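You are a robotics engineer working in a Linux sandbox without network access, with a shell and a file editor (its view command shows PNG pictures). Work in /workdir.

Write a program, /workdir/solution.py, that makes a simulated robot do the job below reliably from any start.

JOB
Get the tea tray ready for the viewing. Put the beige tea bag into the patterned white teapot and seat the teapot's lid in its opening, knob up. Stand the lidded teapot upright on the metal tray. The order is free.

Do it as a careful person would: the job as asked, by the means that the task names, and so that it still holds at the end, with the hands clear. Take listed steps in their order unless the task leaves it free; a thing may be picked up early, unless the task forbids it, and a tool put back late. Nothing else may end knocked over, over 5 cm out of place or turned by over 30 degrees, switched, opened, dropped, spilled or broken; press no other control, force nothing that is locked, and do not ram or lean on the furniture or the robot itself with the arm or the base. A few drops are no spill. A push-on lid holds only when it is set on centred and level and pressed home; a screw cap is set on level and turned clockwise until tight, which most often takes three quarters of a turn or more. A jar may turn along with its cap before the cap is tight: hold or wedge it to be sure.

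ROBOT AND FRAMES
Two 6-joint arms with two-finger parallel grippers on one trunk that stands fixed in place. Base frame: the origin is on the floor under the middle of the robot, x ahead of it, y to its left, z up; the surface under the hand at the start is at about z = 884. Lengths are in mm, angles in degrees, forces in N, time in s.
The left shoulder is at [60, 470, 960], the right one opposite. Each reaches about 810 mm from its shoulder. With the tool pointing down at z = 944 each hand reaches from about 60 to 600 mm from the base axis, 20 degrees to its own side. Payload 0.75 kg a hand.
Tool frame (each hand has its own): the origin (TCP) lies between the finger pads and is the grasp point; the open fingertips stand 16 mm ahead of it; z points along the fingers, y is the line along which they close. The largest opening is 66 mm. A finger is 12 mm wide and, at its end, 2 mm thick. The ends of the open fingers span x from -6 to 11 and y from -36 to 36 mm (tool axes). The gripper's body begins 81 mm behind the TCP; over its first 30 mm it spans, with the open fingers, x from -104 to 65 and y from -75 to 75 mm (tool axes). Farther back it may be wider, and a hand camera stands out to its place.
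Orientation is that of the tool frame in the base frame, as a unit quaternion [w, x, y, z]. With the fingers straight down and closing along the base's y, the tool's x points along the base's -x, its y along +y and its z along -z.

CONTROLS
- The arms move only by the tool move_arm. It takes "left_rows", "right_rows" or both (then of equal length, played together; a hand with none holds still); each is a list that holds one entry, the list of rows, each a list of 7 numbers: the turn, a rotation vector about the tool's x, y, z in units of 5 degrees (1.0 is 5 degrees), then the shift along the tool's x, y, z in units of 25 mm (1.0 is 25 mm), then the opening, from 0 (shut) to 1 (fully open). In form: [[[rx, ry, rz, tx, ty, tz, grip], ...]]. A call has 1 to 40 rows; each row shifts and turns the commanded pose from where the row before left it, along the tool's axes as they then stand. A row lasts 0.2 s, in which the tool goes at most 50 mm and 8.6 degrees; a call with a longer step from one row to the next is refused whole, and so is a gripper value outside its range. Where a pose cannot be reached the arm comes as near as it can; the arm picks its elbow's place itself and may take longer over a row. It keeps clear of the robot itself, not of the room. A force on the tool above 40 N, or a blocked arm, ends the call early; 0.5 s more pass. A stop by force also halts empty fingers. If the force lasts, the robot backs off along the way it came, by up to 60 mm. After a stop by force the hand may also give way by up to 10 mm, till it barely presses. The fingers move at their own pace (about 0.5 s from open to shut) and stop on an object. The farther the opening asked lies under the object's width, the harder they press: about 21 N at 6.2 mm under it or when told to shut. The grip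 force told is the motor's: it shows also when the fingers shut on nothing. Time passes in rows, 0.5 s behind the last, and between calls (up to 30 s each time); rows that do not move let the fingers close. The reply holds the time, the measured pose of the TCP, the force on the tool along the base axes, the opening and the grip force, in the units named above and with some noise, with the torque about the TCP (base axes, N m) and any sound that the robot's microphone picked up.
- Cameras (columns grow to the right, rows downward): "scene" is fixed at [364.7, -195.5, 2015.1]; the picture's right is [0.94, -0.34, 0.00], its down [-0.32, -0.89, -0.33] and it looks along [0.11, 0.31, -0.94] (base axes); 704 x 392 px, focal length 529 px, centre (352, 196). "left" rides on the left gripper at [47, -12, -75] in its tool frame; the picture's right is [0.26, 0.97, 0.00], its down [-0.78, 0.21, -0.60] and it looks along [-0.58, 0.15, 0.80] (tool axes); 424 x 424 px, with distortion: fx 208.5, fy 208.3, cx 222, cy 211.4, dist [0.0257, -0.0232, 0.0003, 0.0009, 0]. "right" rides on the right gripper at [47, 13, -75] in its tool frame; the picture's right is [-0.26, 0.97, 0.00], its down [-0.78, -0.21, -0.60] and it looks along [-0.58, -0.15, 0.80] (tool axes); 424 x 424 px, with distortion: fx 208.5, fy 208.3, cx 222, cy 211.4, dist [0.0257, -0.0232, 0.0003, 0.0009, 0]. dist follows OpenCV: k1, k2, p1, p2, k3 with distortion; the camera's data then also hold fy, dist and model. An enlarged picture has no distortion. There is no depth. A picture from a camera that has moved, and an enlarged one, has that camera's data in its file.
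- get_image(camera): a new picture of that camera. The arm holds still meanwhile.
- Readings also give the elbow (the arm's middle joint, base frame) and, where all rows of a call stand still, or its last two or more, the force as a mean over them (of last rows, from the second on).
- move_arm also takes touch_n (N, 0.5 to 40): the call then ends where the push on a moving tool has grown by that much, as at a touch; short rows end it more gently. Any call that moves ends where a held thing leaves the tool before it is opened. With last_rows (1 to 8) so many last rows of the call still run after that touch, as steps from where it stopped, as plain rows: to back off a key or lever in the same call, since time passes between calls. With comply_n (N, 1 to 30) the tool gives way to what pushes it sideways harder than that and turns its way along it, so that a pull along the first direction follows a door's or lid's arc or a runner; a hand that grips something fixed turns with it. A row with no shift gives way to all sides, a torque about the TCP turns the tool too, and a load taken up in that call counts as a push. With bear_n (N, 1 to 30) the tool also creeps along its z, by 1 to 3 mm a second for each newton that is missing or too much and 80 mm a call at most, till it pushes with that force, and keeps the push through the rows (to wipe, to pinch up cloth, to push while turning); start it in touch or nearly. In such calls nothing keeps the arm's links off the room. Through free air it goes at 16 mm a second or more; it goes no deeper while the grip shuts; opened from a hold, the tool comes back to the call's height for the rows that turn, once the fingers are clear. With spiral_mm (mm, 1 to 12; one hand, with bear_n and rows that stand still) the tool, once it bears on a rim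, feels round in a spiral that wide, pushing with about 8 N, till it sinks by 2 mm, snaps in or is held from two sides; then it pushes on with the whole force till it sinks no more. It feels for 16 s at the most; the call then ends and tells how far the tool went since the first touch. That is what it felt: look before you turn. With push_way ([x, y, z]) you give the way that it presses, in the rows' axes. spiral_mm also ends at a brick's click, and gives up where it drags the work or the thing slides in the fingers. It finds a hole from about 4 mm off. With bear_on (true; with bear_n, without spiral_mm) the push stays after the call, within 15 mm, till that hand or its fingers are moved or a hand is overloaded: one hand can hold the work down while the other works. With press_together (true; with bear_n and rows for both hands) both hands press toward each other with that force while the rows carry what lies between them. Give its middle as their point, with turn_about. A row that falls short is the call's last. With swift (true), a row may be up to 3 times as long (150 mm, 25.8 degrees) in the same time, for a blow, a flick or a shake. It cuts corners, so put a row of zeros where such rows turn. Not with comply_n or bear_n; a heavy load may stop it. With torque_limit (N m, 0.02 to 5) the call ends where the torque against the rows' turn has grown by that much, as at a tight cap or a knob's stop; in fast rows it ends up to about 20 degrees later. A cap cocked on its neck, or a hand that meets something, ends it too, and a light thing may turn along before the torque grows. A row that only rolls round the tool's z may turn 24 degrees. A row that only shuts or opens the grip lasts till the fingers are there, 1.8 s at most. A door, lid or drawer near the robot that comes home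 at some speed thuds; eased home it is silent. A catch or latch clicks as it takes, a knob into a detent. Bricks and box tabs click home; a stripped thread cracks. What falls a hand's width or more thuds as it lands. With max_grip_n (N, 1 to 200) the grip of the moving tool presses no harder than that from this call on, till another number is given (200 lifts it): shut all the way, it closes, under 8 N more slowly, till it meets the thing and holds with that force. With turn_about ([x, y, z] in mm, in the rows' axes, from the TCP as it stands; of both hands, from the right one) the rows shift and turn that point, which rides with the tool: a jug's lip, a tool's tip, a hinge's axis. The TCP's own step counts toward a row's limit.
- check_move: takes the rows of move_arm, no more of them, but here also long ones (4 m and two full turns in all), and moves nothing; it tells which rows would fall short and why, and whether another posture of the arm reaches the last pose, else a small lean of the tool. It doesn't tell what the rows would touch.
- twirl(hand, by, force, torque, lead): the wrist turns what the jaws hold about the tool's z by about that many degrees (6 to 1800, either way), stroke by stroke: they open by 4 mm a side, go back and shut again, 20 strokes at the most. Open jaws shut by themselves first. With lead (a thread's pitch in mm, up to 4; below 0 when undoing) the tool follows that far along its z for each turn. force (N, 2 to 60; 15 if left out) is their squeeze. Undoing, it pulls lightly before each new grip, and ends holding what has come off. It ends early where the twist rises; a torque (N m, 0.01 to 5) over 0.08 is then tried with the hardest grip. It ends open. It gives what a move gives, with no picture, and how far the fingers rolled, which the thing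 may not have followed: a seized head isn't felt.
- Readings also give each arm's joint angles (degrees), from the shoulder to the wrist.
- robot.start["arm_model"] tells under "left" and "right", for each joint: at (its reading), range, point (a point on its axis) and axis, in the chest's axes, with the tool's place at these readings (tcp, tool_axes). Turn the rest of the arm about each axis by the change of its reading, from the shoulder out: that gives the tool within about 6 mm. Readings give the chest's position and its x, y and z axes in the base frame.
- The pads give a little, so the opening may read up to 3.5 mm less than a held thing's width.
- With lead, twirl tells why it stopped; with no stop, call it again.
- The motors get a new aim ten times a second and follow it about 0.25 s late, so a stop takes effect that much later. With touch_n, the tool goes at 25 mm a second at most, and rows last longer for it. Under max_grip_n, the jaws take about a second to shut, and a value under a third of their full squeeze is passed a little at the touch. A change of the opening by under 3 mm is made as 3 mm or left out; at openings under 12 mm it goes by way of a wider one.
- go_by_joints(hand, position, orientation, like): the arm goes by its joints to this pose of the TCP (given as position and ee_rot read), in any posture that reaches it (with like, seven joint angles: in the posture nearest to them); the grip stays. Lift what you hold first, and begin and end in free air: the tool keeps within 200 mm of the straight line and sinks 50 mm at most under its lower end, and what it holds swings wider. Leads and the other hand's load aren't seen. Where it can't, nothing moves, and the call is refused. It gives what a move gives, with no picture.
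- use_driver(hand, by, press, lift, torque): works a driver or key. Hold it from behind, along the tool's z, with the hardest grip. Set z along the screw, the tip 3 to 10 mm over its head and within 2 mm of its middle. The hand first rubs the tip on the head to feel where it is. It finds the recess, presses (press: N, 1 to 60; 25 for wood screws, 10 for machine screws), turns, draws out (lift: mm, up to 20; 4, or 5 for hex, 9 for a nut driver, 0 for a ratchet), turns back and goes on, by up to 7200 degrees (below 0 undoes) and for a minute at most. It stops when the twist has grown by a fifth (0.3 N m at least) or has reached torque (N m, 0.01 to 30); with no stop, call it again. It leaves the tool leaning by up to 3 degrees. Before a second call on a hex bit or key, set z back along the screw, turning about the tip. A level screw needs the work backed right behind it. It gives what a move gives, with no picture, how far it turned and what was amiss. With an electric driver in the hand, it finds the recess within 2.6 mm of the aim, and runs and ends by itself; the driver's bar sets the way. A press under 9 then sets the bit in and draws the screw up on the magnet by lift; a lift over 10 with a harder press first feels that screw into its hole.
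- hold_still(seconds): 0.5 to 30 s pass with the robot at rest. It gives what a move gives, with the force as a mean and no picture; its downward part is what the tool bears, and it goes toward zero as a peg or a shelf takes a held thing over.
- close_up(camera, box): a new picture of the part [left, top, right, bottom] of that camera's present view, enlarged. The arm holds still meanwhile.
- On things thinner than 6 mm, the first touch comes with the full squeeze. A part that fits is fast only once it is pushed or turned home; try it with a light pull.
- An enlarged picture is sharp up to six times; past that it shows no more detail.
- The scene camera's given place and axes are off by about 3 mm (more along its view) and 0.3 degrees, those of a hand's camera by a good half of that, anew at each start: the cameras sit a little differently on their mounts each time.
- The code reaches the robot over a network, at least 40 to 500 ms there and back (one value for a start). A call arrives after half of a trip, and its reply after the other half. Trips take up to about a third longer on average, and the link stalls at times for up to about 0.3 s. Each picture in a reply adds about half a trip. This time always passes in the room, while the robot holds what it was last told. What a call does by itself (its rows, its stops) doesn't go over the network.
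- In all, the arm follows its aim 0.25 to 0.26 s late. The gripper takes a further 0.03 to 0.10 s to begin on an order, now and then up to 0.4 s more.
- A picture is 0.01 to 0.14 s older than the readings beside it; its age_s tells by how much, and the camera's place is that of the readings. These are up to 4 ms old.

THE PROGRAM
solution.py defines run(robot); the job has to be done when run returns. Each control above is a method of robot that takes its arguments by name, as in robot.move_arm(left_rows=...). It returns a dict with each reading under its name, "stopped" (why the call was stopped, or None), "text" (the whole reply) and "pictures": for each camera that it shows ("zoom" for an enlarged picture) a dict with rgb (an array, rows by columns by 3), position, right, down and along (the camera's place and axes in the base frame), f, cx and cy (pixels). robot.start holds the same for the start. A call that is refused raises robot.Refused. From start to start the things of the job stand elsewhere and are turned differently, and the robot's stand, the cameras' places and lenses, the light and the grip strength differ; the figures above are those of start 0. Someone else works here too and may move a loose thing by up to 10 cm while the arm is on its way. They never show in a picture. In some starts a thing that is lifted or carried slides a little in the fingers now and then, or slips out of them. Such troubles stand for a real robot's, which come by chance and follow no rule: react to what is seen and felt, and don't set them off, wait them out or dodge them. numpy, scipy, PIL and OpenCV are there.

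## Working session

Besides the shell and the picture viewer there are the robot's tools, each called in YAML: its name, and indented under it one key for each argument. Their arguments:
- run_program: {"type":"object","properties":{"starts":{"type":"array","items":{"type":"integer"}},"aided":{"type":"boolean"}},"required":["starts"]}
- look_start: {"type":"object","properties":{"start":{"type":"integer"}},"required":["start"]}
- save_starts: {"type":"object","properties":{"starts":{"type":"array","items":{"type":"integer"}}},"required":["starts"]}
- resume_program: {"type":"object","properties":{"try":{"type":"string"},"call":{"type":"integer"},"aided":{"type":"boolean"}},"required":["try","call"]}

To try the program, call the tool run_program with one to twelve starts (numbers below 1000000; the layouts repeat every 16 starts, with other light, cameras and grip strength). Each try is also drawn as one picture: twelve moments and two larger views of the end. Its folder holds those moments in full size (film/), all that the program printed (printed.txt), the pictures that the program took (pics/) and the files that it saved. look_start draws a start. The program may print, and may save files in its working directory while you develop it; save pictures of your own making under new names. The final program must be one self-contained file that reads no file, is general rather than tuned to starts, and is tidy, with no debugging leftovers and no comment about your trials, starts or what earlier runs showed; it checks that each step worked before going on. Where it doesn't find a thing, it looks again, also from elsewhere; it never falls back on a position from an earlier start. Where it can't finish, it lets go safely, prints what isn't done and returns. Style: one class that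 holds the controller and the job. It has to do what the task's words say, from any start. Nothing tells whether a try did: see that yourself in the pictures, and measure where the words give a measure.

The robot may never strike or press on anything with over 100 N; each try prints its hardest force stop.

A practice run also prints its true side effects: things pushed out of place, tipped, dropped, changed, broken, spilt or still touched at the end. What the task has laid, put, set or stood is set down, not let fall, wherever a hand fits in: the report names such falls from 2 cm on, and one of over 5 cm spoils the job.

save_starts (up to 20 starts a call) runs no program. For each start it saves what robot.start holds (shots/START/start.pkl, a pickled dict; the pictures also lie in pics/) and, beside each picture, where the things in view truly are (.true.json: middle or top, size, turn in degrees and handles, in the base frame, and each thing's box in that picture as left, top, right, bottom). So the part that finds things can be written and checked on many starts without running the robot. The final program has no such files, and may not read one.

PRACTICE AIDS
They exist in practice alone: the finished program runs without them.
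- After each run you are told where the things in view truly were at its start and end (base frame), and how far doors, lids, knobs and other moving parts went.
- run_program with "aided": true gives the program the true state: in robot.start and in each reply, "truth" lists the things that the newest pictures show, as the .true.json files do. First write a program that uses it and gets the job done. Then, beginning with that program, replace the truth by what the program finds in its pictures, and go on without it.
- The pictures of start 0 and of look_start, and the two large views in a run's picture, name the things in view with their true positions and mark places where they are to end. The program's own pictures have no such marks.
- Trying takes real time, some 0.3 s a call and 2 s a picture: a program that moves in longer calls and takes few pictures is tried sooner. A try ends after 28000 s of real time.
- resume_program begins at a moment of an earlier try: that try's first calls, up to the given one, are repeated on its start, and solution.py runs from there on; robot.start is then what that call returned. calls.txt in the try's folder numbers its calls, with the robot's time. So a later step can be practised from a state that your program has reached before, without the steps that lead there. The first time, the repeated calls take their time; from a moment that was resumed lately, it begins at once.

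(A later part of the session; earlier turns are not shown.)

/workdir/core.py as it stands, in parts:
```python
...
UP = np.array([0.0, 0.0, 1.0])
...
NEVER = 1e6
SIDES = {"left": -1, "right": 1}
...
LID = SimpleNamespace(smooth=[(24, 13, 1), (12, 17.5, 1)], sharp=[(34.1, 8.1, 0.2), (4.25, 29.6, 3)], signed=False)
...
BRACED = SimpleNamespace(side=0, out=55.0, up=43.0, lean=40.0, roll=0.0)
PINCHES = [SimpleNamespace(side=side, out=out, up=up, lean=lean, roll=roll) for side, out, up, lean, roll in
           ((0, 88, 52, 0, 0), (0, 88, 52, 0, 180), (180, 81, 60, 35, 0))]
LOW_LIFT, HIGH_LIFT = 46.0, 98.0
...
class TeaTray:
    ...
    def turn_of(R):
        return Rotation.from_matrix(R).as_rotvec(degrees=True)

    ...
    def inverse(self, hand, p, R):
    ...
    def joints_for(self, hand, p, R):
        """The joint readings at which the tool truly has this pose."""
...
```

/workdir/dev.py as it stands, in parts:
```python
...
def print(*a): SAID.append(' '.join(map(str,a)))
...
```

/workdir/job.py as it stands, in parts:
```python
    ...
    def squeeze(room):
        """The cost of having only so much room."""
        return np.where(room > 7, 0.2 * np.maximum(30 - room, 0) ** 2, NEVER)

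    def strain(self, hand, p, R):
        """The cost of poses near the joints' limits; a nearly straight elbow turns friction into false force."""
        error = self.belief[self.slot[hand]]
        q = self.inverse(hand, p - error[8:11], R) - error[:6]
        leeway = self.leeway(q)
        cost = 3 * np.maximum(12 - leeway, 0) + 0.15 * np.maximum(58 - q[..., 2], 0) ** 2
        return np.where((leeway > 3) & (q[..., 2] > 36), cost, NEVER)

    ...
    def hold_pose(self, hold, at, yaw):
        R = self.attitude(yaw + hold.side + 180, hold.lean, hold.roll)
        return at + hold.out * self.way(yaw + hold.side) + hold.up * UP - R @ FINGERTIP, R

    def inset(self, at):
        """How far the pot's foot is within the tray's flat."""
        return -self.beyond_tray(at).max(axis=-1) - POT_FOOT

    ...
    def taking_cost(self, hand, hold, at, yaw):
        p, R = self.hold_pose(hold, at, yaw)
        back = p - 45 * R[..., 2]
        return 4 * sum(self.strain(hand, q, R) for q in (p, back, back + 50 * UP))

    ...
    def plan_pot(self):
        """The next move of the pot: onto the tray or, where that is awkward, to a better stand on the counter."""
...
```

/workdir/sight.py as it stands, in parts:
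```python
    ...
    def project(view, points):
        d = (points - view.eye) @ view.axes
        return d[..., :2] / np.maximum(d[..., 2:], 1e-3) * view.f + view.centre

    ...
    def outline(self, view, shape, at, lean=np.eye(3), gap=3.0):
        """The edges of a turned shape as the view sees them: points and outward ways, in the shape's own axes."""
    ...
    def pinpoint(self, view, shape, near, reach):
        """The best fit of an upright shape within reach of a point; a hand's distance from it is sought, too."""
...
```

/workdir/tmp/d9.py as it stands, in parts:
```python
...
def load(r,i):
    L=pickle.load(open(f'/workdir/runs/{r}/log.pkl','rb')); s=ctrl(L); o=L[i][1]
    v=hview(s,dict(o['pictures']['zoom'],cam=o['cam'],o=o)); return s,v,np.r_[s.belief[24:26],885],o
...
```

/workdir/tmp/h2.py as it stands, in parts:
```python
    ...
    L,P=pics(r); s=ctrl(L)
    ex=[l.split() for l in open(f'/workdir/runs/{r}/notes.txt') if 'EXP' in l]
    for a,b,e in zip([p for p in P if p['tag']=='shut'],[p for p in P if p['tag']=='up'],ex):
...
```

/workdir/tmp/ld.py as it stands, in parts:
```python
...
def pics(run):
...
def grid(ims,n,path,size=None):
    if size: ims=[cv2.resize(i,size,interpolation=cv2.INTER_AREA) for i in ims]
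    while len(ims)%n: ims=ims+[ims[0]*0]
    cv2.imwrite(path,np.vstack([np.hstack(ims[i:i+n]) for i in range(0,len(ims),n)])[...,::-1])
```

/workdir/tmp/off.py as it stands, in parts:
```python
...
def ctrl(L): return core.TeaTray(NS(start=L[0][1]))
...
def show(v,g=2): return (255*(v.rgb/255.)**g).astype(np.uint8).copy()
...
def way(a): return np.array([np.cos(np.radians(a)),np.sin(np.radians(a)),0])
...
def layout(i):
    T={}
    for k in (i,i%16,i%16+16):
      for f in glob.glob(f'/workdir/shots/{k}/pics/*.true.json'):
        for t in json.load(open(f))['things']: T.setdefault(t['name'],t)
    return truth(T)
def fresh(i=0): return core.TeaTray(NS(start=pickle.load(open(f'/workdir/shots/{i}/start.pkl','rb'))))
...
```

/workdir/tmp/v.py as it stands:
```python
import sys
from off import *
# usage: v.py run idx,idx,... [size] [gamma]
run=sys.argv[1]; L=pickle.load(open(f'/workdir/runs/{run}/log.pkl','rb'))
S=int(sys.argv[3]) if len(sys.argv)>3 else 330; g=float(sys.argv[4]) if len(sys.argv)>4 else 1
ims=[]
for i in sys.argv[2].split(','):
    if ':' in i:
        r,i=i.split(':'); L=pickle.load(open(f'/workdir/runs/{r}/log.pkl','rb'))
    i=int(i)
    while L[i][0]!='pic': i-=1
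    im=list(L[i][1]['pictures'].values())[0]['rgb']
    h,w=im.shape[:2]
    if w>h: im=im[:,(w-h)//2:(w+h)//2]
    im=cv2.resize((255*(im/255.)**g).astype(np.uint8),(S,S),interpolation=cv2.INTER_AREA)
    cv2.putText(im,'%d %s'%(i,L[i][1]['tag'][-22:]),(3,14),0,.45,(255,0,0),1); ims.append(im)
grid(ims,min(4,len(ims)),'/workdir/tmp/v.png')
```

run_program:
  starts: [2,10,12,13,14,6,9,0]
  aided: true

```text
start 2: the program ran to its end; ended at 347 s after 242 calls; force stops 0; side effects: none; picture: runs/020_start2/film.png
truly, at the start (base frame, mm): tea bag middle [450.0, -170.0, 890.0]; teapot middle [434.0, 64.0, 932.0], turned 72.0 degrees; teapot lid middle [419.0, 431.0, 901.0], turned -39.0 degrees; tea tray top [689.0, 216.0, 889.0], turned -92.0 degrees; teacup middle [603.0, 177.0, 920.0], turned -92.0 degrees; teacup middle [613.0, 352.0, 920.0], turned -92.0 degrees
truly, at the end (base frame, mm): tea bag middle [465.0, 6.0, 899.0]; teapot middle [452.0, -8.0, 932.0], turned 77.0 degrees; teapot lid middle [452.0, -3.0, 988.0], turned -52.0 degrees; tea tray top [689.0, 216.0, 889.0], turned -92.0 degrees
truly, parts that move: top island drawer slides from 0 (shut) to 424 (open) mm: 0 at the start, 0 to 0 on the way, 0 at the end; dishwasher door turns from 0 (shut) to 88 (open) degrees: -0 at the start, -0 to -0 on the way, -0 at the end
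Not done 13 troubles

start 10: the program ran to its end; ended at 280 s after 187 calls; force stops 0; side effects: none; picture: runs/020_start10/film.png
truly, at the start (base frame, mm): tea bag middle [350.0, -70.0, 890.0]; teapot middle [292.0, 191.0, 932.0], turned -109.0 degrees; teapot lid middle [425.0, 526.0, 901.0], turned 168.0 degrees; tea tray top [562.0, 196.0, 889.0], turned 90.0 degrees
truly, at the end (base frame, mm): teapot middle [522.0, 108.0, 936.0], turned -129.0 degrees; teapot lid middle [521.0, 106.0, 992.0], turned 89.0 degrees; tea tray top [562.0, 196.0, 889.0], turned 90.0 degrees
truly, parts that move: top island drawer slides from 0 (shut) to 424 (open) mm: 0 at the start, 0 to 0 on the way, 0 at the end; middle island drawer slides from 0 (shut) to 424 (open) mm: 0 at the start, 0 to 0 on the way, 0 at the end
Done: th 0 troubles

start 12: the program ran to its end; ended at 304 s after 203 calls; force stops 0; side effects: none; picture: runs/020_start12/film.png
truly, at the start (base frame, mm): tea bag middle [400.0, -70.0, 890.0]; teapot middle [346.0, 139.0, 932.0], turned -146.0 degrees; teapot lid middle [341.0, 441.0, 901.0], turned -13.0 degrees; tea tray top [648.0, 58.0, 889.0], turned -109.0 degrees; teacup middle [614.0, 210.0, 920.0], turned -108.0 degrees; teacup middle [555.0, 45.0, 920.0], turned -109.0 degrees
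truly, at the end (base frame, mm): tea bag middle [634.0, -47.0, 903.0]; teapot middle [656.0, -46.0, 936.0], turned -148.0 degrees; teapot lid middle [654.0, -49.0, 992.0], turned -57.0 degrees; tea tray top [648.0, 58.0, 889.0], turned -109.0 degrees
truly, parts that move: top island drawer slides from 0 (shut) to 424 (open) mm: 0 at the start, 0 to 0 on the way, 0 at the end; dishwasher door turns from 0 (shut) to 88 (open) degrees: -0 at the start, -0 to -0 on the way, -0 at the end; middle island drawer slides from 0 (shut) to 424 (open) mm: 0 at the start, 0 to 0 on the way, 0 at the end; tap lever turns from 0 (shut) to 50 (open) degrees: 0 at the start, 0 to 0 on the way, 0 at the end
Done: th 1 troubles

start 13: the program ran to its end; ended at 400 s after 244 calls; force stops 0; side effects: none; picture: runs/020_start13/film.png
truly, at the start (base frame, mm): tea bag middle [400.0, -20.0, 890.0]; teapot middle [430.0, 121.0, 932.0], turned 6.0 degrees; teapot lid middle [421.0, 416.0, 901.0], turned -78.0 degrees; tea tray top [713.0, 108.0, 889.0], turned 97.0 degrees
truly, at the end (base frame, mm): tea bag middle [664.0, 189.0, 902.0]; teapot middle [665.0, 184.0, 936.0], turned 115.0 degrees; teapot lid middle [664.0, 188.0, 992.0], turned 0.0 degrees; tea tray top [713.0, 108.0, 889.0], turned 97.0 degrees
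truly, parts that move: top island drawer slides from 0 (shut) to 424 (open) mm: 0 at the start, 0 to 0 on the way, 0 at the end; dishwasher door turns from 0 (shut) to 88 (open) degrees: -0 at the start, -0 to -0 on the way, -0 at the end; middle island drawer slides from 0 (shut) to 424 (open) mm: 0 at the start, 0 to 0 on the way, 0 at the end
Done: th 1 troubles

start 14: the program ran to its end; ended at 302 s after 176 calls; force stops 0; side effects: none; picture: runs/020_start14/film.png
truly, at the start (base frame, mm): tea bag middle [400.0, -20.0, 890.0]; teapot middle [351.0, 148.0, 932.0], turned 117.0 degrees; teapot lid middle [342.0, 452.0, 901.0], turned 125.0 degrees; tea tray top [653.0, 140.0, 889.0], turned 119.0 degrees
truly, at the end (base frame, mm): tea bag middle [582.0, 198.0, 903.0]; teapot middle [583.0, 189.0, 936.0], turned 118.0 degrees; teapot lid middle [581.0, 190.0, 992.0], turned 82.0 degrees; tea tray top [653.0, 140.0, 889.0], turned 119.0 degrees
truly, parts that move: top island drawer slides from 0 (shut) to 424 (open) mm: 0 at the start, 0 to 0 on the way, 0 at the end; dishwasher door turns from 0 (shut) to 88 (open) degrees: -0 at the start, -0 to -0 on the way, -0 at the end; middle island drawer slides from 0 (shut) to 424 (open) mm: 0 at the start, 0 to 0 on the way, 0 at the end
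Done: th 0 troubles

start 6: the program ran to its end; ended at 323 s after 238 calls; force stops 3, the hardest at 40 N; side effects: none; picture: runs/020_start6/film.png
truly, at the start (base frame, mm): tea bag middle [400.0, -120.0, 890.0]; teapot middle [334.0, 170.0, 932.0], turned -106.0 degrees; teapot lid middle [383.0, 465.0, 901.0], turned 120.0 degrees; tea tray top [673.0, 122.0, 889.0], turned 98.0 degrees
truly, at the end (base frame, mm): teapot middle [639.0, 14.0, 936.0], turned -136.0 degrees; teapot lid middle [639.0, 11.0, 992.0], turned 46.0 degrees; tea tray top [673.0, 122.0, 889.0], turned 98.0 degrees
truly, parts that move: top island drawer slides from 0 (shut) to 424 (open) mm: 0 at the start, 0 to 0 on the way, 0 at the end; dishwasher door turns from 0 (shut) to 88 (open) degrees: -0 at the start, -0 to -0 on the way, -0 at the end; middle island drawer slides from 0 (shut) to 424 (open) mm: 0 at the start, 0 to 0 on the way, 0 at the end; tap lever turns from 0 (shut) to 50 (open) degrees: 0 at the start, 0 to 0 on the way, 0 at the end
Done: th 2 troubles

start 9: the program ran to its end; ended at 337 s after 188 calls; force stops 0; side effects: none; picture: runs/020_start9/film.png
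truly, at the start (base frame, mm): tea bag middle [400.0, -70.0, 890.0]; teapot middle [328.0, 227.0, 932.0], turned -178.0 degrees; teapot lid middle [311.0, 465.0, 901.0], turned -163.0 degrees; tea tray top [626.0, 199.0, 889.0], turned -96.0 degrees; teacup middle [561.0, 340.0, 920.0], turned -96.0 degrees; teacup middle [537.0, 167.0, 920.0], turned -97.0 degrees
truly, at the end (base frame, mm): teapot middle [686.0, 301.0, 936.0], turned 111.0 degrees; teapot lid middle [685.0, 303.0, 992.0], turned 88.0 degrees; tea tray top [626.0, 199.0, 889.0], turned -96.0 degrees
truly, parts that move: top island drawer slides from 0 (shut) to 424 (open) mm: 0 at the start, 0 to 0 on the way, 0 at the end
Done: th 1 troubles

start 0: the program ran to its end; ended at 259 s after 173 calls; force stops 0; side effects: none; picture: runs/020_start0/film.png
truly, at the start (base frame, mm): tea bag middle [450.0, -20.0, 890.0]; teapot middle [440.0, 143.0, 932.0], turned 51.0 degrees; teapot lid middle [464.0, 381.0, 901.0], turned -86.0 degrees; tea tray top [707.0, 120.0, 889.0], turned 90.0 degrees
truly, at the end (base frame, mm): tea bag middle [683.0, 190.0, 903.0]; teapot middle [670.0, 178.0, 936.0], turned 120.0 degrees; teapot lid middle [668.0, 182.0, 992.0], turned -38.0 degrees; tea tray top [707.0, 120.0, 889.0], turned 90.0 degrees
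truly, parts that move: top island drawer slides from 0 (shut) to 424 (open) mm: 0 at the start, 0 to 0 on the way, 0 at the end; dishwasher door turns from 0 (shut) to 88 (open) degrees: -0 at the start, -0 to -0 on the way, -0 at the end; middle island drawer slides from 0 (shut) to 424 (open) mm: 0 at the start, 0 to 0 on the way, 0 at the end
Done: th 0 troubles
```

```bash
cd /workdir/tmp; python3 sm.py 020 | awk '{k=$0; sub(/^#[0-9]+ /,"",k); if(k!=p) print; p=k}' | head -120
```

```text
== 020_start0
#100 see_held_lid [-3.1 0.3 -0.4]
#102 see_held_lid [-3.2 0.3 -0.3]
#128 plan_pot left 0 40 385 [442 142 931 51] -> [667 187 931 121] n16 46
#131 see_pot l False 0.42/0.47 t2 d[0 0 0]
#173 survey pot [667.9 178.2 889 ] 120 lidded 2 (0.56/0.53 t0) tray [706 118] 90 cols 4 inset 31 T bag [683 190 903] pot [670 178 936] 120.0 t0 lid [668 182 992] t0
== 020_start2
#10 surprise pot 2498
#10 see_pot l False 0.99/1.00 t2 d[0 0 0]
#14 see_pot l False 0.57/0.33 t9 d[0 0 0]
#18 surprise pot 2440
#18 see_pot l False 0.76/0.81 t1 d[0 0 0]
#21 surprise pot 3557
#21 see_pot l False 0.98/0.99 t2 d[0 0 0]
#25 !! the teapot was moved
#82 touch True sunk 5.9 n 17 over 6.3 fz -3 q2 92
#122 !! the lid's knob is not in the fingers
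#141 pick_up_lid left w14.4 f32 q2 135 lean 35 0.41/0.34 t5 [423.6 423.2 878.8]
#164 lid_sits_level False 0.40/0.40 t2
#187 see_pot r True 0.70/0.73 t1 d[-0.2 -0.2 2.5]
#198 pot_shows_under_lid False w14.8 f32 q2 68 lean 34
#222 !! there is no way to bring the teapot onto the tray
#242 survey pot [449.9 -7.1 885 ] 76 lidded 2 (0.70/0.49 t0) tray [686 214] 88 cols 4 inset -160 T bag [465 6 899] pot [452 -8 932] 77.0 t0 lid [452 -3 988] t0
== 020_start6
#59 !! the teapot is out of reach
#82 lay_down_load done
#143 !! the lid is not where it was seen
#151 measure_lid 0.06/0.09 t0
#190 plan_pot right 0 40 1129 [ 333 171 931 -107] -> [ 633 6 931 -137] n21 46
#193 see_pot r True 0.40/0.50 t2 d[3.1 1.5 1.1]
#209 STOP row 2 (right hand): the force on the tool passed its limit at 40 q2 [90, 42]
#212 STOP row 1 (right hand): the force on the tool passed its limit at 40 q2 [90, 42]
#215 STOP row 2 (right hand): the force on the tool passed its limit at 40 q2 [90, 42]
#238 survey pot [637.1 15.4 889 ] -137 lidded 2 (0.75/0.70 t1) tray [674 125] 98 cols 5 inset 18 T bag [642 -1 902] pot [639 14 936] -136.0 t0 lid [639 11 992] t0
== 020_start9
#29 surprise pot 2075
#29 see_pot r False 0.80/0.87 t1 d[0 0 0]
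#33 surprise pot 2449
#33 see_pot r False 0.96/1.00 t1 d[0 0 0]
#36 surprise pot 2615
#36 see_pot r False 0.96/1.00 t1 d[0 0 0]
#40 !! the teapot was moved
#133 plan_pot left 0 40 1280 [ 412 261 931 -170] -> [ 682 306 931 -250] n35 46
#136 see_pot l False 0.41/0.42 t7 d[0 0 0]
#178 touch True sunk 30.3 n 22 over -9.7 fz 6 q2 54
#188 survey pot [692.4 304.8 889 ] 110 lidded 2 (0.47/0.47 t1) tray [631 200] 84 cols 4 inset 19 T bag [690 300 902] pot [686 301 936] 111.0 t0 lid [685 303 992] t0
== 020_start10
#62 touch True sunk 6.7 n 18 over 5.9 fz 25 q2 60
#104 see_held_lid [-0.6 -0.6 2.7]
#106 see_held_lid [-0.6 -0.6 2.8]
#132 plan_pot right 0 40 366 [ 289 188 931 -109] -> [ 514 98 931 -129] n16 46
#187 survey pot [517 104.8 889 ] -129 lidded 2 (0.66/0.72 t0) tray [558 194] 90 cols 4 inset 30 T bag [514 121 903] pot [522 108 936] -129.0 t0 lid [521 106 992] t0
== 020_start12
#121 plan_pot right 0 40 531 [ 344 136 931 -146] -> [ 644 -44 931 -146] n29 46
#136 !! the handle is not deep in the fingers
#143 plan_pot right 0 40 560 [ 350 142 931 -147] -> [ 650 -53 931 -147] n30 46
#167 carry_pot w6.7 f26 q2 52 lean 40 pot [655 -51 969] -146.0 t8 lid [ 661 -48 1025] t8
#203 survey pot [652.3 -48 889 ] -148 lidded 2 (0.61/0.60 t1) tray [646 57] 72 cols 4 inset 31 T bag [634 -47 903] pot [656 -46 936] -148.0 t0 lid [654 -49 992] t0
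== 020_start13
#82 measure_lid 0.12/0.30 t0
#83 measure_lid 0.11/0.25 t0
#84 measure_lid 0.37/0.35 t0
#85 measure_lid 0.06/0.21 t0
#87 measure_lid 0.37/0.27 t0
#88 measure_lid 0.12/0.26 t0
#89 measure_lid 0.07/0.29 t0
#90 measure_lid 0.10/0.34 t0
#92 measure_lid 0.13/0.29 t0
#93 measure_lid 0.13/0.22 t0
#94 measure_lid 0.05/0.31 t0
#95 measure_lid 0.09/0.21 t0
#97 measure_lid 0.14/0.27 t0
#98 measure_lid 0.11/0.26 t0
#99 measure_lid 0.06/0.27 t0
#100 measure_lid 0.13/0.24 t0
#107 !! the lid is not where it was seen
#115 measure_lid 0.00/0.30 t0
#162 plan_pot left 180 35 2200 [429 124 885 6] -> [444 199 885 56] n6 0
#165 see_pot l True 0.43/0.61 t3 d[ 3 -0.3 0.9]
#173 take_hold_of_pot w19.4 f33 q2 97 lean 35
#189 plan_pot left 0 40 279 [443 197 931 56] -> [653 197 931 116] n15 46
#192 see_pot l True 0.38/0.57 t3 d[ 0.1 -3.3 -0.1]
#211 carry_pot w8.4 f33 q2 59 lean 40 pot [661 189 959] 115.0 t7 lid [ 664 187 1015] t7
#234 touch True sunk 13.8 n 21 over 7.9 fz 10 q2 66
#244 survey pot [659.5 190.4 889 ] 114 lidded 2 (0.49/0.50 t0) tray [708 110] 96 cols 5 inset 31 T bag [664 189 902] pot [665 184 936] 115.0 t0 lid [664 188 992] t0
== 020_start14
#58 touch True sunk 3.5 n 16 over 7.7 fz 18 q2 61
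#86 measure_lid 0.24/0.24 t0
#87 measure_lid 0.15/0.12 t0
#88 measure_lid 0.16/0.18 t0
#89 measure_lid 0.25/0.16 t0
#91 measure_lid 0.44/0.21 t0
#108 see_pot l True 0.75/0.79 t2 d[-0.3 -0.6 -3.1]
#131 plan_pot left 0 40 243 [341 157 931 118] -> [566 202 931 118] n16 46
#176 survey pot [571.9 195.5 889 ] 118 lidded 2 (0.43/0.43 t0) tray [644 145] 119 cols 4 inset 31 T bag [582 198 903] pot [583 189 936] 118.0 t0 lid [581 190 992] t0
```

```bash
cd /workdir; for r in runs/01[5-8]_* runs/020_*; do grep -H -E "take_hold_of_pot|carry_pot|not deep" $r/notes.txt | sed -E 's/runs\///; s/\/notes.txt//; s/T bag \[[^]]*\]//; s/lid \[.*//' ; done | cut -c1-120 | paste - - | sed -E 's/\t[^ ]* / | /' | cut -c1-170; cat runs/020_start2/notes.txt | cut -c1-200 | head -60
```

```text
015_start3:#186 take_hold_of_pot w7.5 f28 q2 80 lean 40 | carry_pot w7.5 f28 q2 47 lean 39  pot [668 -31 973] -144.0 t1 
015_start5:#130 take_hold_of_pot w5.8 f33 q2 74 lean 40 | carry_pot w5.8 f33 q2 57 lean 40  pot [626 103 979] 111.0 t2 
015_start6:#132 take_hold_of_pot w6.5 f22 q2 70 lean 40 | carry_pot w6.5 f22 q2 44 lean 39  pot [636  10 968] -136.0 t2 
015_start7:#143 take_hold_of_pot w6.9 f33 q2 90 lean 40 | carry_pot w6.7 f33 q2 44 lean 40  pot [670  47 969] 137.0 t8 
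016_start0:#168 take_hold_of_pot w6.0 f21 q2 63 lean 40 | carry_pot w6.0 f21 q2 63 lean 40  pot [664 179 983] 120.0 t2 
016_start14:#155 take_hold_of_pot w6.5 f33 q2 135 lean 40 | carry_pot w6.5 f33 q2 89 lean 40  pot [580 192 981] 121.0 t1 
016_start8:#338 take_hold_of_pot w6.1 f26 q2 131 lean 40 | carry_pot w6.1 f26 q2 71 lean 40  pot [570 230 974] 98.0 t1 
016_start9:#159 take_hold_of_pot w6.7 f26 q2 134 lean 40 | carry_pot w6.4 f26 q2 42 lean 40  pot [692 304 981] 112.0 t2 
018_start11:#122 take_hold_of_pot w13.4 f20 q2 100 lean 0 | carry_pot w13.4 f22 q2 113 lean 0  pot [336 348 935] -103.0 t4 
018_start11:#147 take_hold_of_pot w5.9 f21 q2 105 lean 40 | carry_pot w5.9 f21 q2 64 lean 40  pot [653 350 982] 117.0 t2 
018_start12:#135 take_hold_of_pot w7.8 f26 q2 72 lean 40 | carry_pot w11.4 f26 q2 59 lean 40  pot [572 -24 949] -98.0 t65 
018_start12:#155 carry_pot w8.8 f25 q2 67 lean 41  pot [313 136 943] -128.0 t38  | carry_pot w8.8 f26 q2 66 lean 40  pot [316 142 947] -127.0 t32 
018_start15:#139 take_hold_of_pot w6.4 f33 q2 144 lean 40 | carry_pot w6.4 f33 q2 64 lean 40  pot [598 190 978] 101.0 t1 
018_start6:#484 take_hold_of_pot w6.5 f22 q2 69 lean 40 | carry_pot w6.5 f22 q2 43 lean 40  pot [638  11 975] -136.0 t0 
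018_start8:#225 take_hold_of_pot w6.3 f26 q2 141 lean 40 | carry_pot w6.3 f26 q2 80 lean 40  pot [573 235 975] 106.0 t2 
020_start0:#139 take_hold_of_pot w6.5 f21 q2 64 lean 40 | carry_pot w6.5 f21 q2 62 lean 40  pot [668 180 984] 121.0 t2 
020_start10:#143 take_hold_of_pot w7.0 f33 q2 69 lean 40 | carry_pot w7.0 f33 q2 51 lean 40  pot [520 105 978] -128.0 t0 
020_start12:#136 !! the handle is not deep in the fingers | take_hold_of_pot w7.0 f26 q2 60 lean 40
020_start12:#167 carry_pot w6.7 f26 q2 52 lean 40  pot [655 -51 969] -146.0 t8  | take_hold_of_pot w19.4 f33 q2 97 lean 35
020_start13:#178 carry_pot w19.4 f33 q2 61 lean 35  pot [446 192 933] 56.0 t0  | take_hold_of_pot w7.0 f33 q2 71 lean 40
020_start13:#211 carry_pot w8.4 f33 q2 59 lean 40  pot [661 189 959] 115.0 t7  | take_hold_of_pot w6.8 f33 q2 135 lean 40
020_start14:#149 carry_pot w6.8 f33 q2 87 lean 40  pot [580 191 982] 118.0 t1  | take_hold_of_pot w7.4 f22 q2 69 lean 40
020_start6:#217 carry_pot w7.4 f22 q2 42 lean 39  pot [638  11 966] -136.0 t1  | take_hold_of_pot w6.7 f26 q2 128 lean 40
020_start9:#154 carry_pot w6.7 f26 q2 46 lean 40  pot [679 304 988] 110.0 t2 	
#5 survey pot [431.7  64.9 885 ] 72 lidded 0 (0.98/1.00 t0) tray [686 214] 88 cols 4 inset -180 T bag [ 450 -170  890] pot [434  64 932] 72.0 t0 lid [419 431 901] t0
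#7 see_pot l True 0.99/0.96 t2 d[-0  -0   0.1]
#10 surprise pot 2498
#10 see_pot l False 0.99/1.00 t2 d[0 0 0]
#14 see_pot l False 0.57/0.33 t9 d[0 0 0]
#18 surprise pot 2440
#18 see_pot l False 0.76/0.81 t1 d[0 0 0]
#21 surprise pot 3557
#21 see_pot l False 0.98/0.99 t2 d[0 0 0]
#25 survey pot [453   -9.4 885 ] 72 lidded 0 (0.98/1.00 t0) tray [686 214] 88 cols 4 inset -157 T bag [ 450 -170  890] pot [455 -10 932] 72.0 t0 lid [419 431 901] t0
#25 !! the teapot was moved
#27 survey pot [453.1  -9.5 885 ] 72 lidded 0 (0.98/1.00 t0) tray [686 214] 88 cols 4 inset -157 T bag [ 450 -170  890] pot [455 -10 932] 72.0 t0 lid [419 431 901] t0
#30 see_pot l True 0.99/0.99 t2 d[-0.2  0.1  0 ]
#33 see_pot l True 0.99/0.97 t0 d[-0.1  0.1  0 ]
#37 see_pot l True 0.99/1.00 t1 d[ 0.5 -0.3  0 ]
#41 survey pot [453   -9.5 885 ] 72 lidded 0 (0.98/1.00 t0) tray [686 214] 88 cols 4 inset -157 T bag [ 450 -170  890] pot [455 -10 932] 72.0 t0 lid [419 431 901] t0
#41 calibrate left [0.6 0.1 1.9]
#44 see_pot r True 0.99/0.96 t6 d[-0.2 -0.6  0.5]
#47 see_pot r True 0.99/0.97 t2 d[-0   0.1  0 ]
#51 see_pot r True 0.99/0.93 t1 d[-0.2  0.3  0.2]
#55 survey pot [453.1  -9.5 885 ] 72 lidded 0 (0.98/1.00 t0) tray [686 214] 88 cols 4 inset -157 T bag [ 450 -170  890] pot [455 -10 932] 72.0 t0 lid [419 431 901] t0
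#55 calibrate right [-2.3 -0.6  2.8]
#57 find seek_bag [ 446.5 -172.5  885 ] False
#82 touch True sunk 5.9 n 17 over 6.3 fz -3 q2 92
#85 pick_up_bag right w2.3 f6 q2 90 lean 19
#89 see_pot r True 0.90/0.76 t1 d[-0.6 -0.4 -0.6]
#91 see_pot r True 0.65/0.63 t1 d[0.5 0.3 0.5]
#106 see_pot r True 0.99/0.92 t1 d[-1.6  1.3  1 ]
#106 bag_shows_inside True T bag [465   6 899] pot [453  -8 932] 77.0 t0 lid [419 431 901] t0
#110 survey pot [450.3  -7.7 885 ] 77 lidded 0 (0.98/1.00 t0) tray [686 214] 88 cols 4 inset -160 T bag [465   6 899] pot [453  -8 932] 77.0 t0 lid [419 431 901] t0
#112 measure_lid 0.89/0.89 t0
#112 find seek_lid [415.3 429  885 ] False
#122 !! the lid's knob is not in the fingers
#129 survey pot [450.2  -7.7 885 ] 77 lidded 0 (0.98/1.00 t0) tray [686 214] 88 cols 4 inset -160 T bag [465   6 899] pot [453  -8 932] 77.0 t0 lid [425 427 901] t0
#130 measure_lid 0.90/0.89 t0
#130 find seek_lid [421.6 425.2 885 ] 
#141 pick_up_lid left w14.4 f32 q2 135 lean 35 0.41/0.34 t5 [423.6 423.2 878.8]
#144 see_pot l True 0.75/0.77 t1 d[0.2 0.2 0.5]
#144 see_held_lid [-0 -0 -0]
#146 see_pot l True 0.71/0.72 t1 d[ 0.1 -0.5 -0.7]
#146 see_held_lid [-0 -0 -0]
#153 pot_shows_under_lid True w14.4 f32 q2 68 lean 37
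#164 lid_sits_level False 0.40/0.40 t2
#168 survey pot [450.5  -7.3 885 ] 77 lidded 1 (0.64/0.42 t0) tray [686 214] 88 cols 4 inset -160 T bag [465   6 899] pot [453  -8 932] 77.0 t0 lid [455  -8 989] t13
#182 pick_up_lid right w14.8 f32 q2 61 lean 30 0.54/0.60 t13 [451.7  -9.3 974.2]
#185 see_pot r True 0.72/0.72 t3 d[-0.2 -1.1  0.1]
#185 see_held_lid [-0.4 -0.8 -1.6]
#187 see_pot r True 0.70/0.73 t1 d[-0.2 -0.2  2.5]
#187 see_held_lid [-0.8 -1.2 -2.1]
#198 pot_shows_under_lid False w14.8 f32 q2 68 lean 34
#207 touch True sunk 5.6 n 9 over -3.1 fz 2 q2 69
#218 lid_sits_level True 0.39/0.50 t1
#222 survey pot [449.9  -7.1 885 ] 77 lidded 2 (0.70/0.50 t0) tray [686 214] 88 cols 4 inset -160 T bag [465   6 899] pot [452  -8 932] 77.0 t0 lid [452  -3 988] t0
#222 !! there is no way to bring the teapot onto the tray
#224 survey pot [449.9  -7.1 885 ] 77 lidded 2 (0.70/0.48 t0) tray [686 214] 88 cols 4 inset -160 T bag [465   6 899] pot [452  -8 932] 77.0 t0 lid [452  -3 988] t0
#224 !! there is no way to bring the teapot onto the tray
#226 survey pot [449.7  -7.2 885 ] 77 lidded 2 (0.70/0.48 t0) tray [686 214] 88 cols 4 inset -160 T bag [465   6 899] pot [452  -8 932] 77.0 t0 lid [452  -3 988] t0
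#226 !! there is no way to bring the teapot onto the tray
#228 survey pot [449.8  -7.1 885 ] 76 lidded 2 (0.71/0.48 t0) tray [686 214] 88 cols 4 inset -160 T bag [465   6 899] pot [452  -8 932] 77.0 t0 lid [452  -3 988] t0
#228 !! there is no way to bring the teapot onto the tray
```

```bash
cd /workdir/tmp; cat > p1.py <<'E'
from off import *
L,P=pics('020_start2'); s=ctrl(L)
s.belief=L[-1][1]['belief']; s.calibrated=set(SIDES)
T=layout(2)
s.tray=NS(at=np.r_[686,214,885.],yaw=88,columns=[c for k in T.cups for c in((k,44,951),(k+58*way(T.tray_yaw),11,945))])
s.pot=NS(at=np.array([449.9,-7.1,885]),yaw=77,lidded=True); s.ground=[s.pot.at,s.tray.at,np.array([446,-172,885.]),np.array([415,429,885.])]
print(s.belief.round(1))
for h in SIDES:
    for hold in (BRACED,*PINCHES):
        p,R=s.hold_pose(hold,s.pot.at,s.pot.yaw)
        back=p-45*R[:,2]
        print(h,hold.side,hold.lean,hold.roll,s.taking_cost(h,hold,s.pot.at,s.pot.yaw),[s.joints_for(h,q,R).round() for q in (p,back+50*UP)])
try: print(s.plan_pot())
except Exception as e: print(e)
E
python3 p1.py; python3 v.py 020_start2 115,117,135,137,144,146 400
```

```text
[  0.2   0.3  -0.    1.3   1.1  -0.8  -0.1   0.5   6.9   0.6   0.1  -0.2  -0.2   0.2  -0.5  -1.5   4.   -1.7  -0.    0.5   3.1   4.    2.4   0.3 449.8  -7.2
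 422.4 424.4]
left 0 40.0 0.0 0.0 [array([ 34.,  36.,  68.,  40.,  65., -82.]), array([ 31.,  31.,  60.,  38.,  76., -76.])]
left 0 0 0 12000000.0 [array([ 44.,  49.,  33.,  -1.,  97., -58.]), array([ 44.,  51.,  12.,  -1., 115., -58.])]
left 0 0 180 12000000.0 [array([ 44.,  48.,  35.,  -2.,  96., 122.]), array([ 44.,  51.,  12.,  -2., 116., 122.])]
left 180 35 0 12000000.0 [array([ 63.,  66.,  12., -29., 126., 129.]), array([ 65.,  61.,  12., -31., 132., 127.])]
right 0 40.0 0.0 12000000.0 [array([ 56.,  68.,  12., -18., 132., 151.]), array([ 57.,  63.,  12., -19., 138., 149.])]
right 0 0 0 12000000.0 [array([ 53.,  62.,  12.,   1., 102., 158.]), array([ 53.,  55.,  12.,   1., 109., 158.])]
right 0 0 180 12000000.0 [array([ 53.,  62.,  12.,   2., 101., -22.]), array([ 53.,  55.,  12.,   2., 108., -22.])]
right 180 35 0 0.0 [array([ 38.,  17.,  94.,  33.,  41., -56.]), array([ 35.,  10.,  88.,  29.,  54., -50.])]
there is no way to bring the teapot onto the tray
```

View /workdir/tmp/v.png

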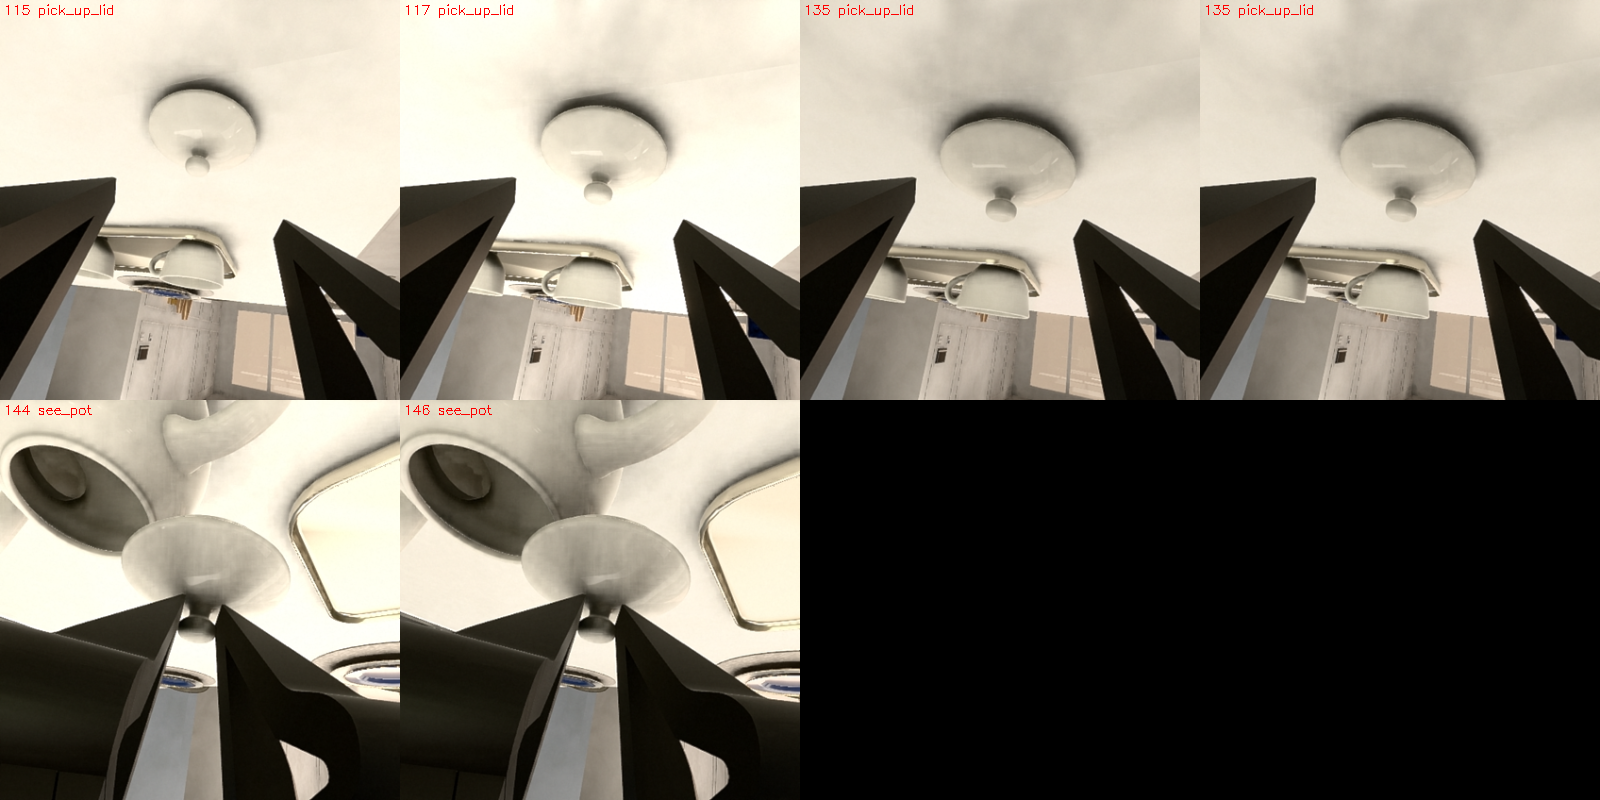

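```bash
cd /workdir/tmp; cat > p2.py <<'E'
from off import *
for i in range(16):
    s=fresh(i); T=layout(i)
    if i==2: s.belief=pics('020_start2')[0][-1][1]['belief']
    s.tray=NS(at=np.r_[T.tray[:2],885],yaw=T.tray_yaw,columns=[c for k in T.cups for c in((k,44,951),(k+58*way(T.tray_yaw),11,945))])
    xs=np.arange(450,850,5.); ys=np.arange(-200,500,5.); yaw=np.arange(0,360,5.)
    at=np.stack(np.meshgrid(xs,ys,[885.],indexing='ij'),-1)
    room=s.room(at+4*UP,yaw)[0]; ins=s.inset(at)+0*room
    o='%2d tray %s %4.0f'%(i,T.tray[:2],T.tray_yaw)
    for h in SIDES:
        p,R=s.hold_pose(BRACED,at+LOW_LIFT*UP,yaw); st=s.strain(h,p,R)
        e=s.belief[s.slot[h]]; q=s.inverse(h,p-e[8:11],R)-e[:6]
        c=s.squeeze(room)+s.squeeze(ins)+st; k=np.unravel_index(c.argmin(),c.shape)
        o+=' | %s n%5d'%(h[0],(c<NEVER).sum()/18)
        if c.min()<NEVER: o+=' best %4.0f at %.0f %.0f %.0f rm %.0f in %.0f q2 %.0f'%(c.min(),xs[k[0]],ys[k[1]],yaw[k[2]],room[k],ins[k],q[k][2])
    print(o)
E
python3 p2.py; cat d9.py | head -40
```

```text
 0 tray [707. 120.]   90 | l n  236 best    0 at 670 105 160 rm 29 in 33 q2 59 | r n    0 best  151 at 645 0 220 rm 44 in 8 q2 39
 1 tray [652.  83.]   79 | l n  297 best    0 at 610 75 115 rm 30 in 30 q2 61 | r n   90 best    0 at 595 0 225 rm 31 in 30 q2 60
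 2 tray [689. 216.]  -92 | l n    0 best  204 at 750 330 130 rm 9 in 13 q2 38 | r n    0
 3 tray [666.  75.]  -94 | l n    0 | r n   12 best   68 at 665 -35 215 rm 22 in 20 q2 43
 4 tray [652. 216.]  -90 | l n    9 best   64 at 700 325 120 rm 17 in 21 q2 48 | r n    0
 5 tray [659. 178.]   98 | l n  430 best    0 at 610 240 100 rm 31 in 30 q2 61 | r n    0
 6 tray [673. 122.]   98 | l n  327 best    0 at 620 215 105 rm 43 in 30 q2 63 | r n    6 best   76 at 635 5 220 rm 38 in 16 q2 42
 7 tray [664. -76.]  -71 | l n    5 best   79 at 665 40 130 rm 24 in 21 q2 39 | r n   16 best   35 at 705 -175 225 rm 19 in 23 q2 54
 8 tray [562. 139.]  -74 | l n  217 best    0 at 565 195 95 rm 31 in 52 q2 70 | r n   14 best   51 at 600 40 225 rm 21 in 24 q2 44
 9 tray [626. 199.]  -96 | l n   15 best   71 at 690 305 115 rm 21 in 17 q2 46 | r n    0
10 tray [562. 196.]   90 | l n  724 best    0 at 525 110 85 rm 31 in 33 q2 64 | r n   49 best    6 at 520 95 230 rm 30 in 28 q2 52
11 tray [627. 267.]  -75 | l n  133 best    0 at 640 345 110 rm 31 in 37 q2 62 | r n    0
12 tray [648.  58.] -109 | l n    0 | r n   85 best    0 at 640 -45 215 rm 31 in 30 q2 57
13 tray [713. 108.]   97 | l n  199 best    0 at 665 175 120 rm 31 in 31 q2 58 | r n    0
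14 tray [653. 140.]  119 | l n  431 best    0 at 575 200 90 rm 38 in 31 q2 60 | r n    0
15 tray [567. 111.]  -87 | l n  119 best    0 at 600 180 100 rm 30 in 33 q2 62 | r n   68 best    1 at 595 10 220 rm 30 in 28 q2 57
from off import *
def load(r,i):
    L=pickle.load(open(f'/workdir/runs/{r}/log.pkl','rb')); s=ctrl(L); o=L[i][1]
    v=hview(s,dict(o['pictures']['zoom'],cam=o['cam'],o=o)); return s,v,np.r_[s.belief[24:26],885],o
if __name__=='__main__':
  ims=[]
  for r,i,sh in(('018_start2',21,OPEN_POT),('018_start2',35,OPEN_POT),('018_start12',126,LIDDED_POT),('016_start0',160,LIDDED_POT)):
    s,v,at,o=load(r,i); f=s.pinpoint(v,sh,at,21 if sh is OPEN_POT else 12); print(f.at-at,f.score,f.share,s.turn_of(f.lean))
    im=cv2.resize(show(v,1.5),None,fx=2,fy=2,interpolation=cv2.INTER_CUBIC)
    P,_=s.outline(v,sh,f.at,f.lean,4); u=s.project(v,f.at+P@f.lean.T)*2+.5
    for a in u: cv2.circle(im,tuple(int(round(k)) for k in a),1,(255,0,0),-1)
    c=np.clip((s.project(v,f.at+(93 if sh is OPEN_POT else 60)*UP)*2).astype(int),200,648); ims.append(im[c[1]-200:c[1]+200,c[0]-165:c[0]+165])
  grid(ims,4,'v.png')
```

```bash
cd /workdir/tmp; cat > l1.py <<'E'
from off import *
from d9 import load
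import sys
ims=[]
for r,i in (('020_start2',115),('020_start2',117),('020_start2',133),('020_start2',135)):
    s,v,at,o=load(r,i); at=np.r_[s.belief[26:28],885]
    f=s.pinpoint(v,LID,at,20); print(f.at-at,round(f.score,2),round(f.share,2),s.turn_of(f.lean))
    im=cv2.resize(show(v,1.5),None,fx=3,fy=3,interpolation=cv2.INTER_CUBIC)
    P,_=s.outline(v,LID,f.at,f.lean,2); u=s.project(v,f.at+P@f.lean.T)*3+1
    for a in u: cv2.circle(im,tuple(int(round(k)) for k in a),1,(255,0,0),-1)
    c=np.clip((s.project(v,f.at+15*UP)*3).astype(int),260,1000); ims.append(im[c[1]-220:c[1]+220,c[0]-260:c[0]+260])
grid(ims,2,'v.png')
E
python3 l1.py
```

```text
[-8.307 -0.108  8.063] 0.58 0.51 [-0.977  0.621  0.   ]
[ 4.67  -0.711 -6.956] 0.45 0.48 [4.399 4.002 0.   ]
[  3.215  -1.068 -10.141] 0.46 0.51 [6.349 4.579 0.   ]
[-8.618  1.742  3.941] 0.55 0.4 [-0.323  4.989  0.   ]
```

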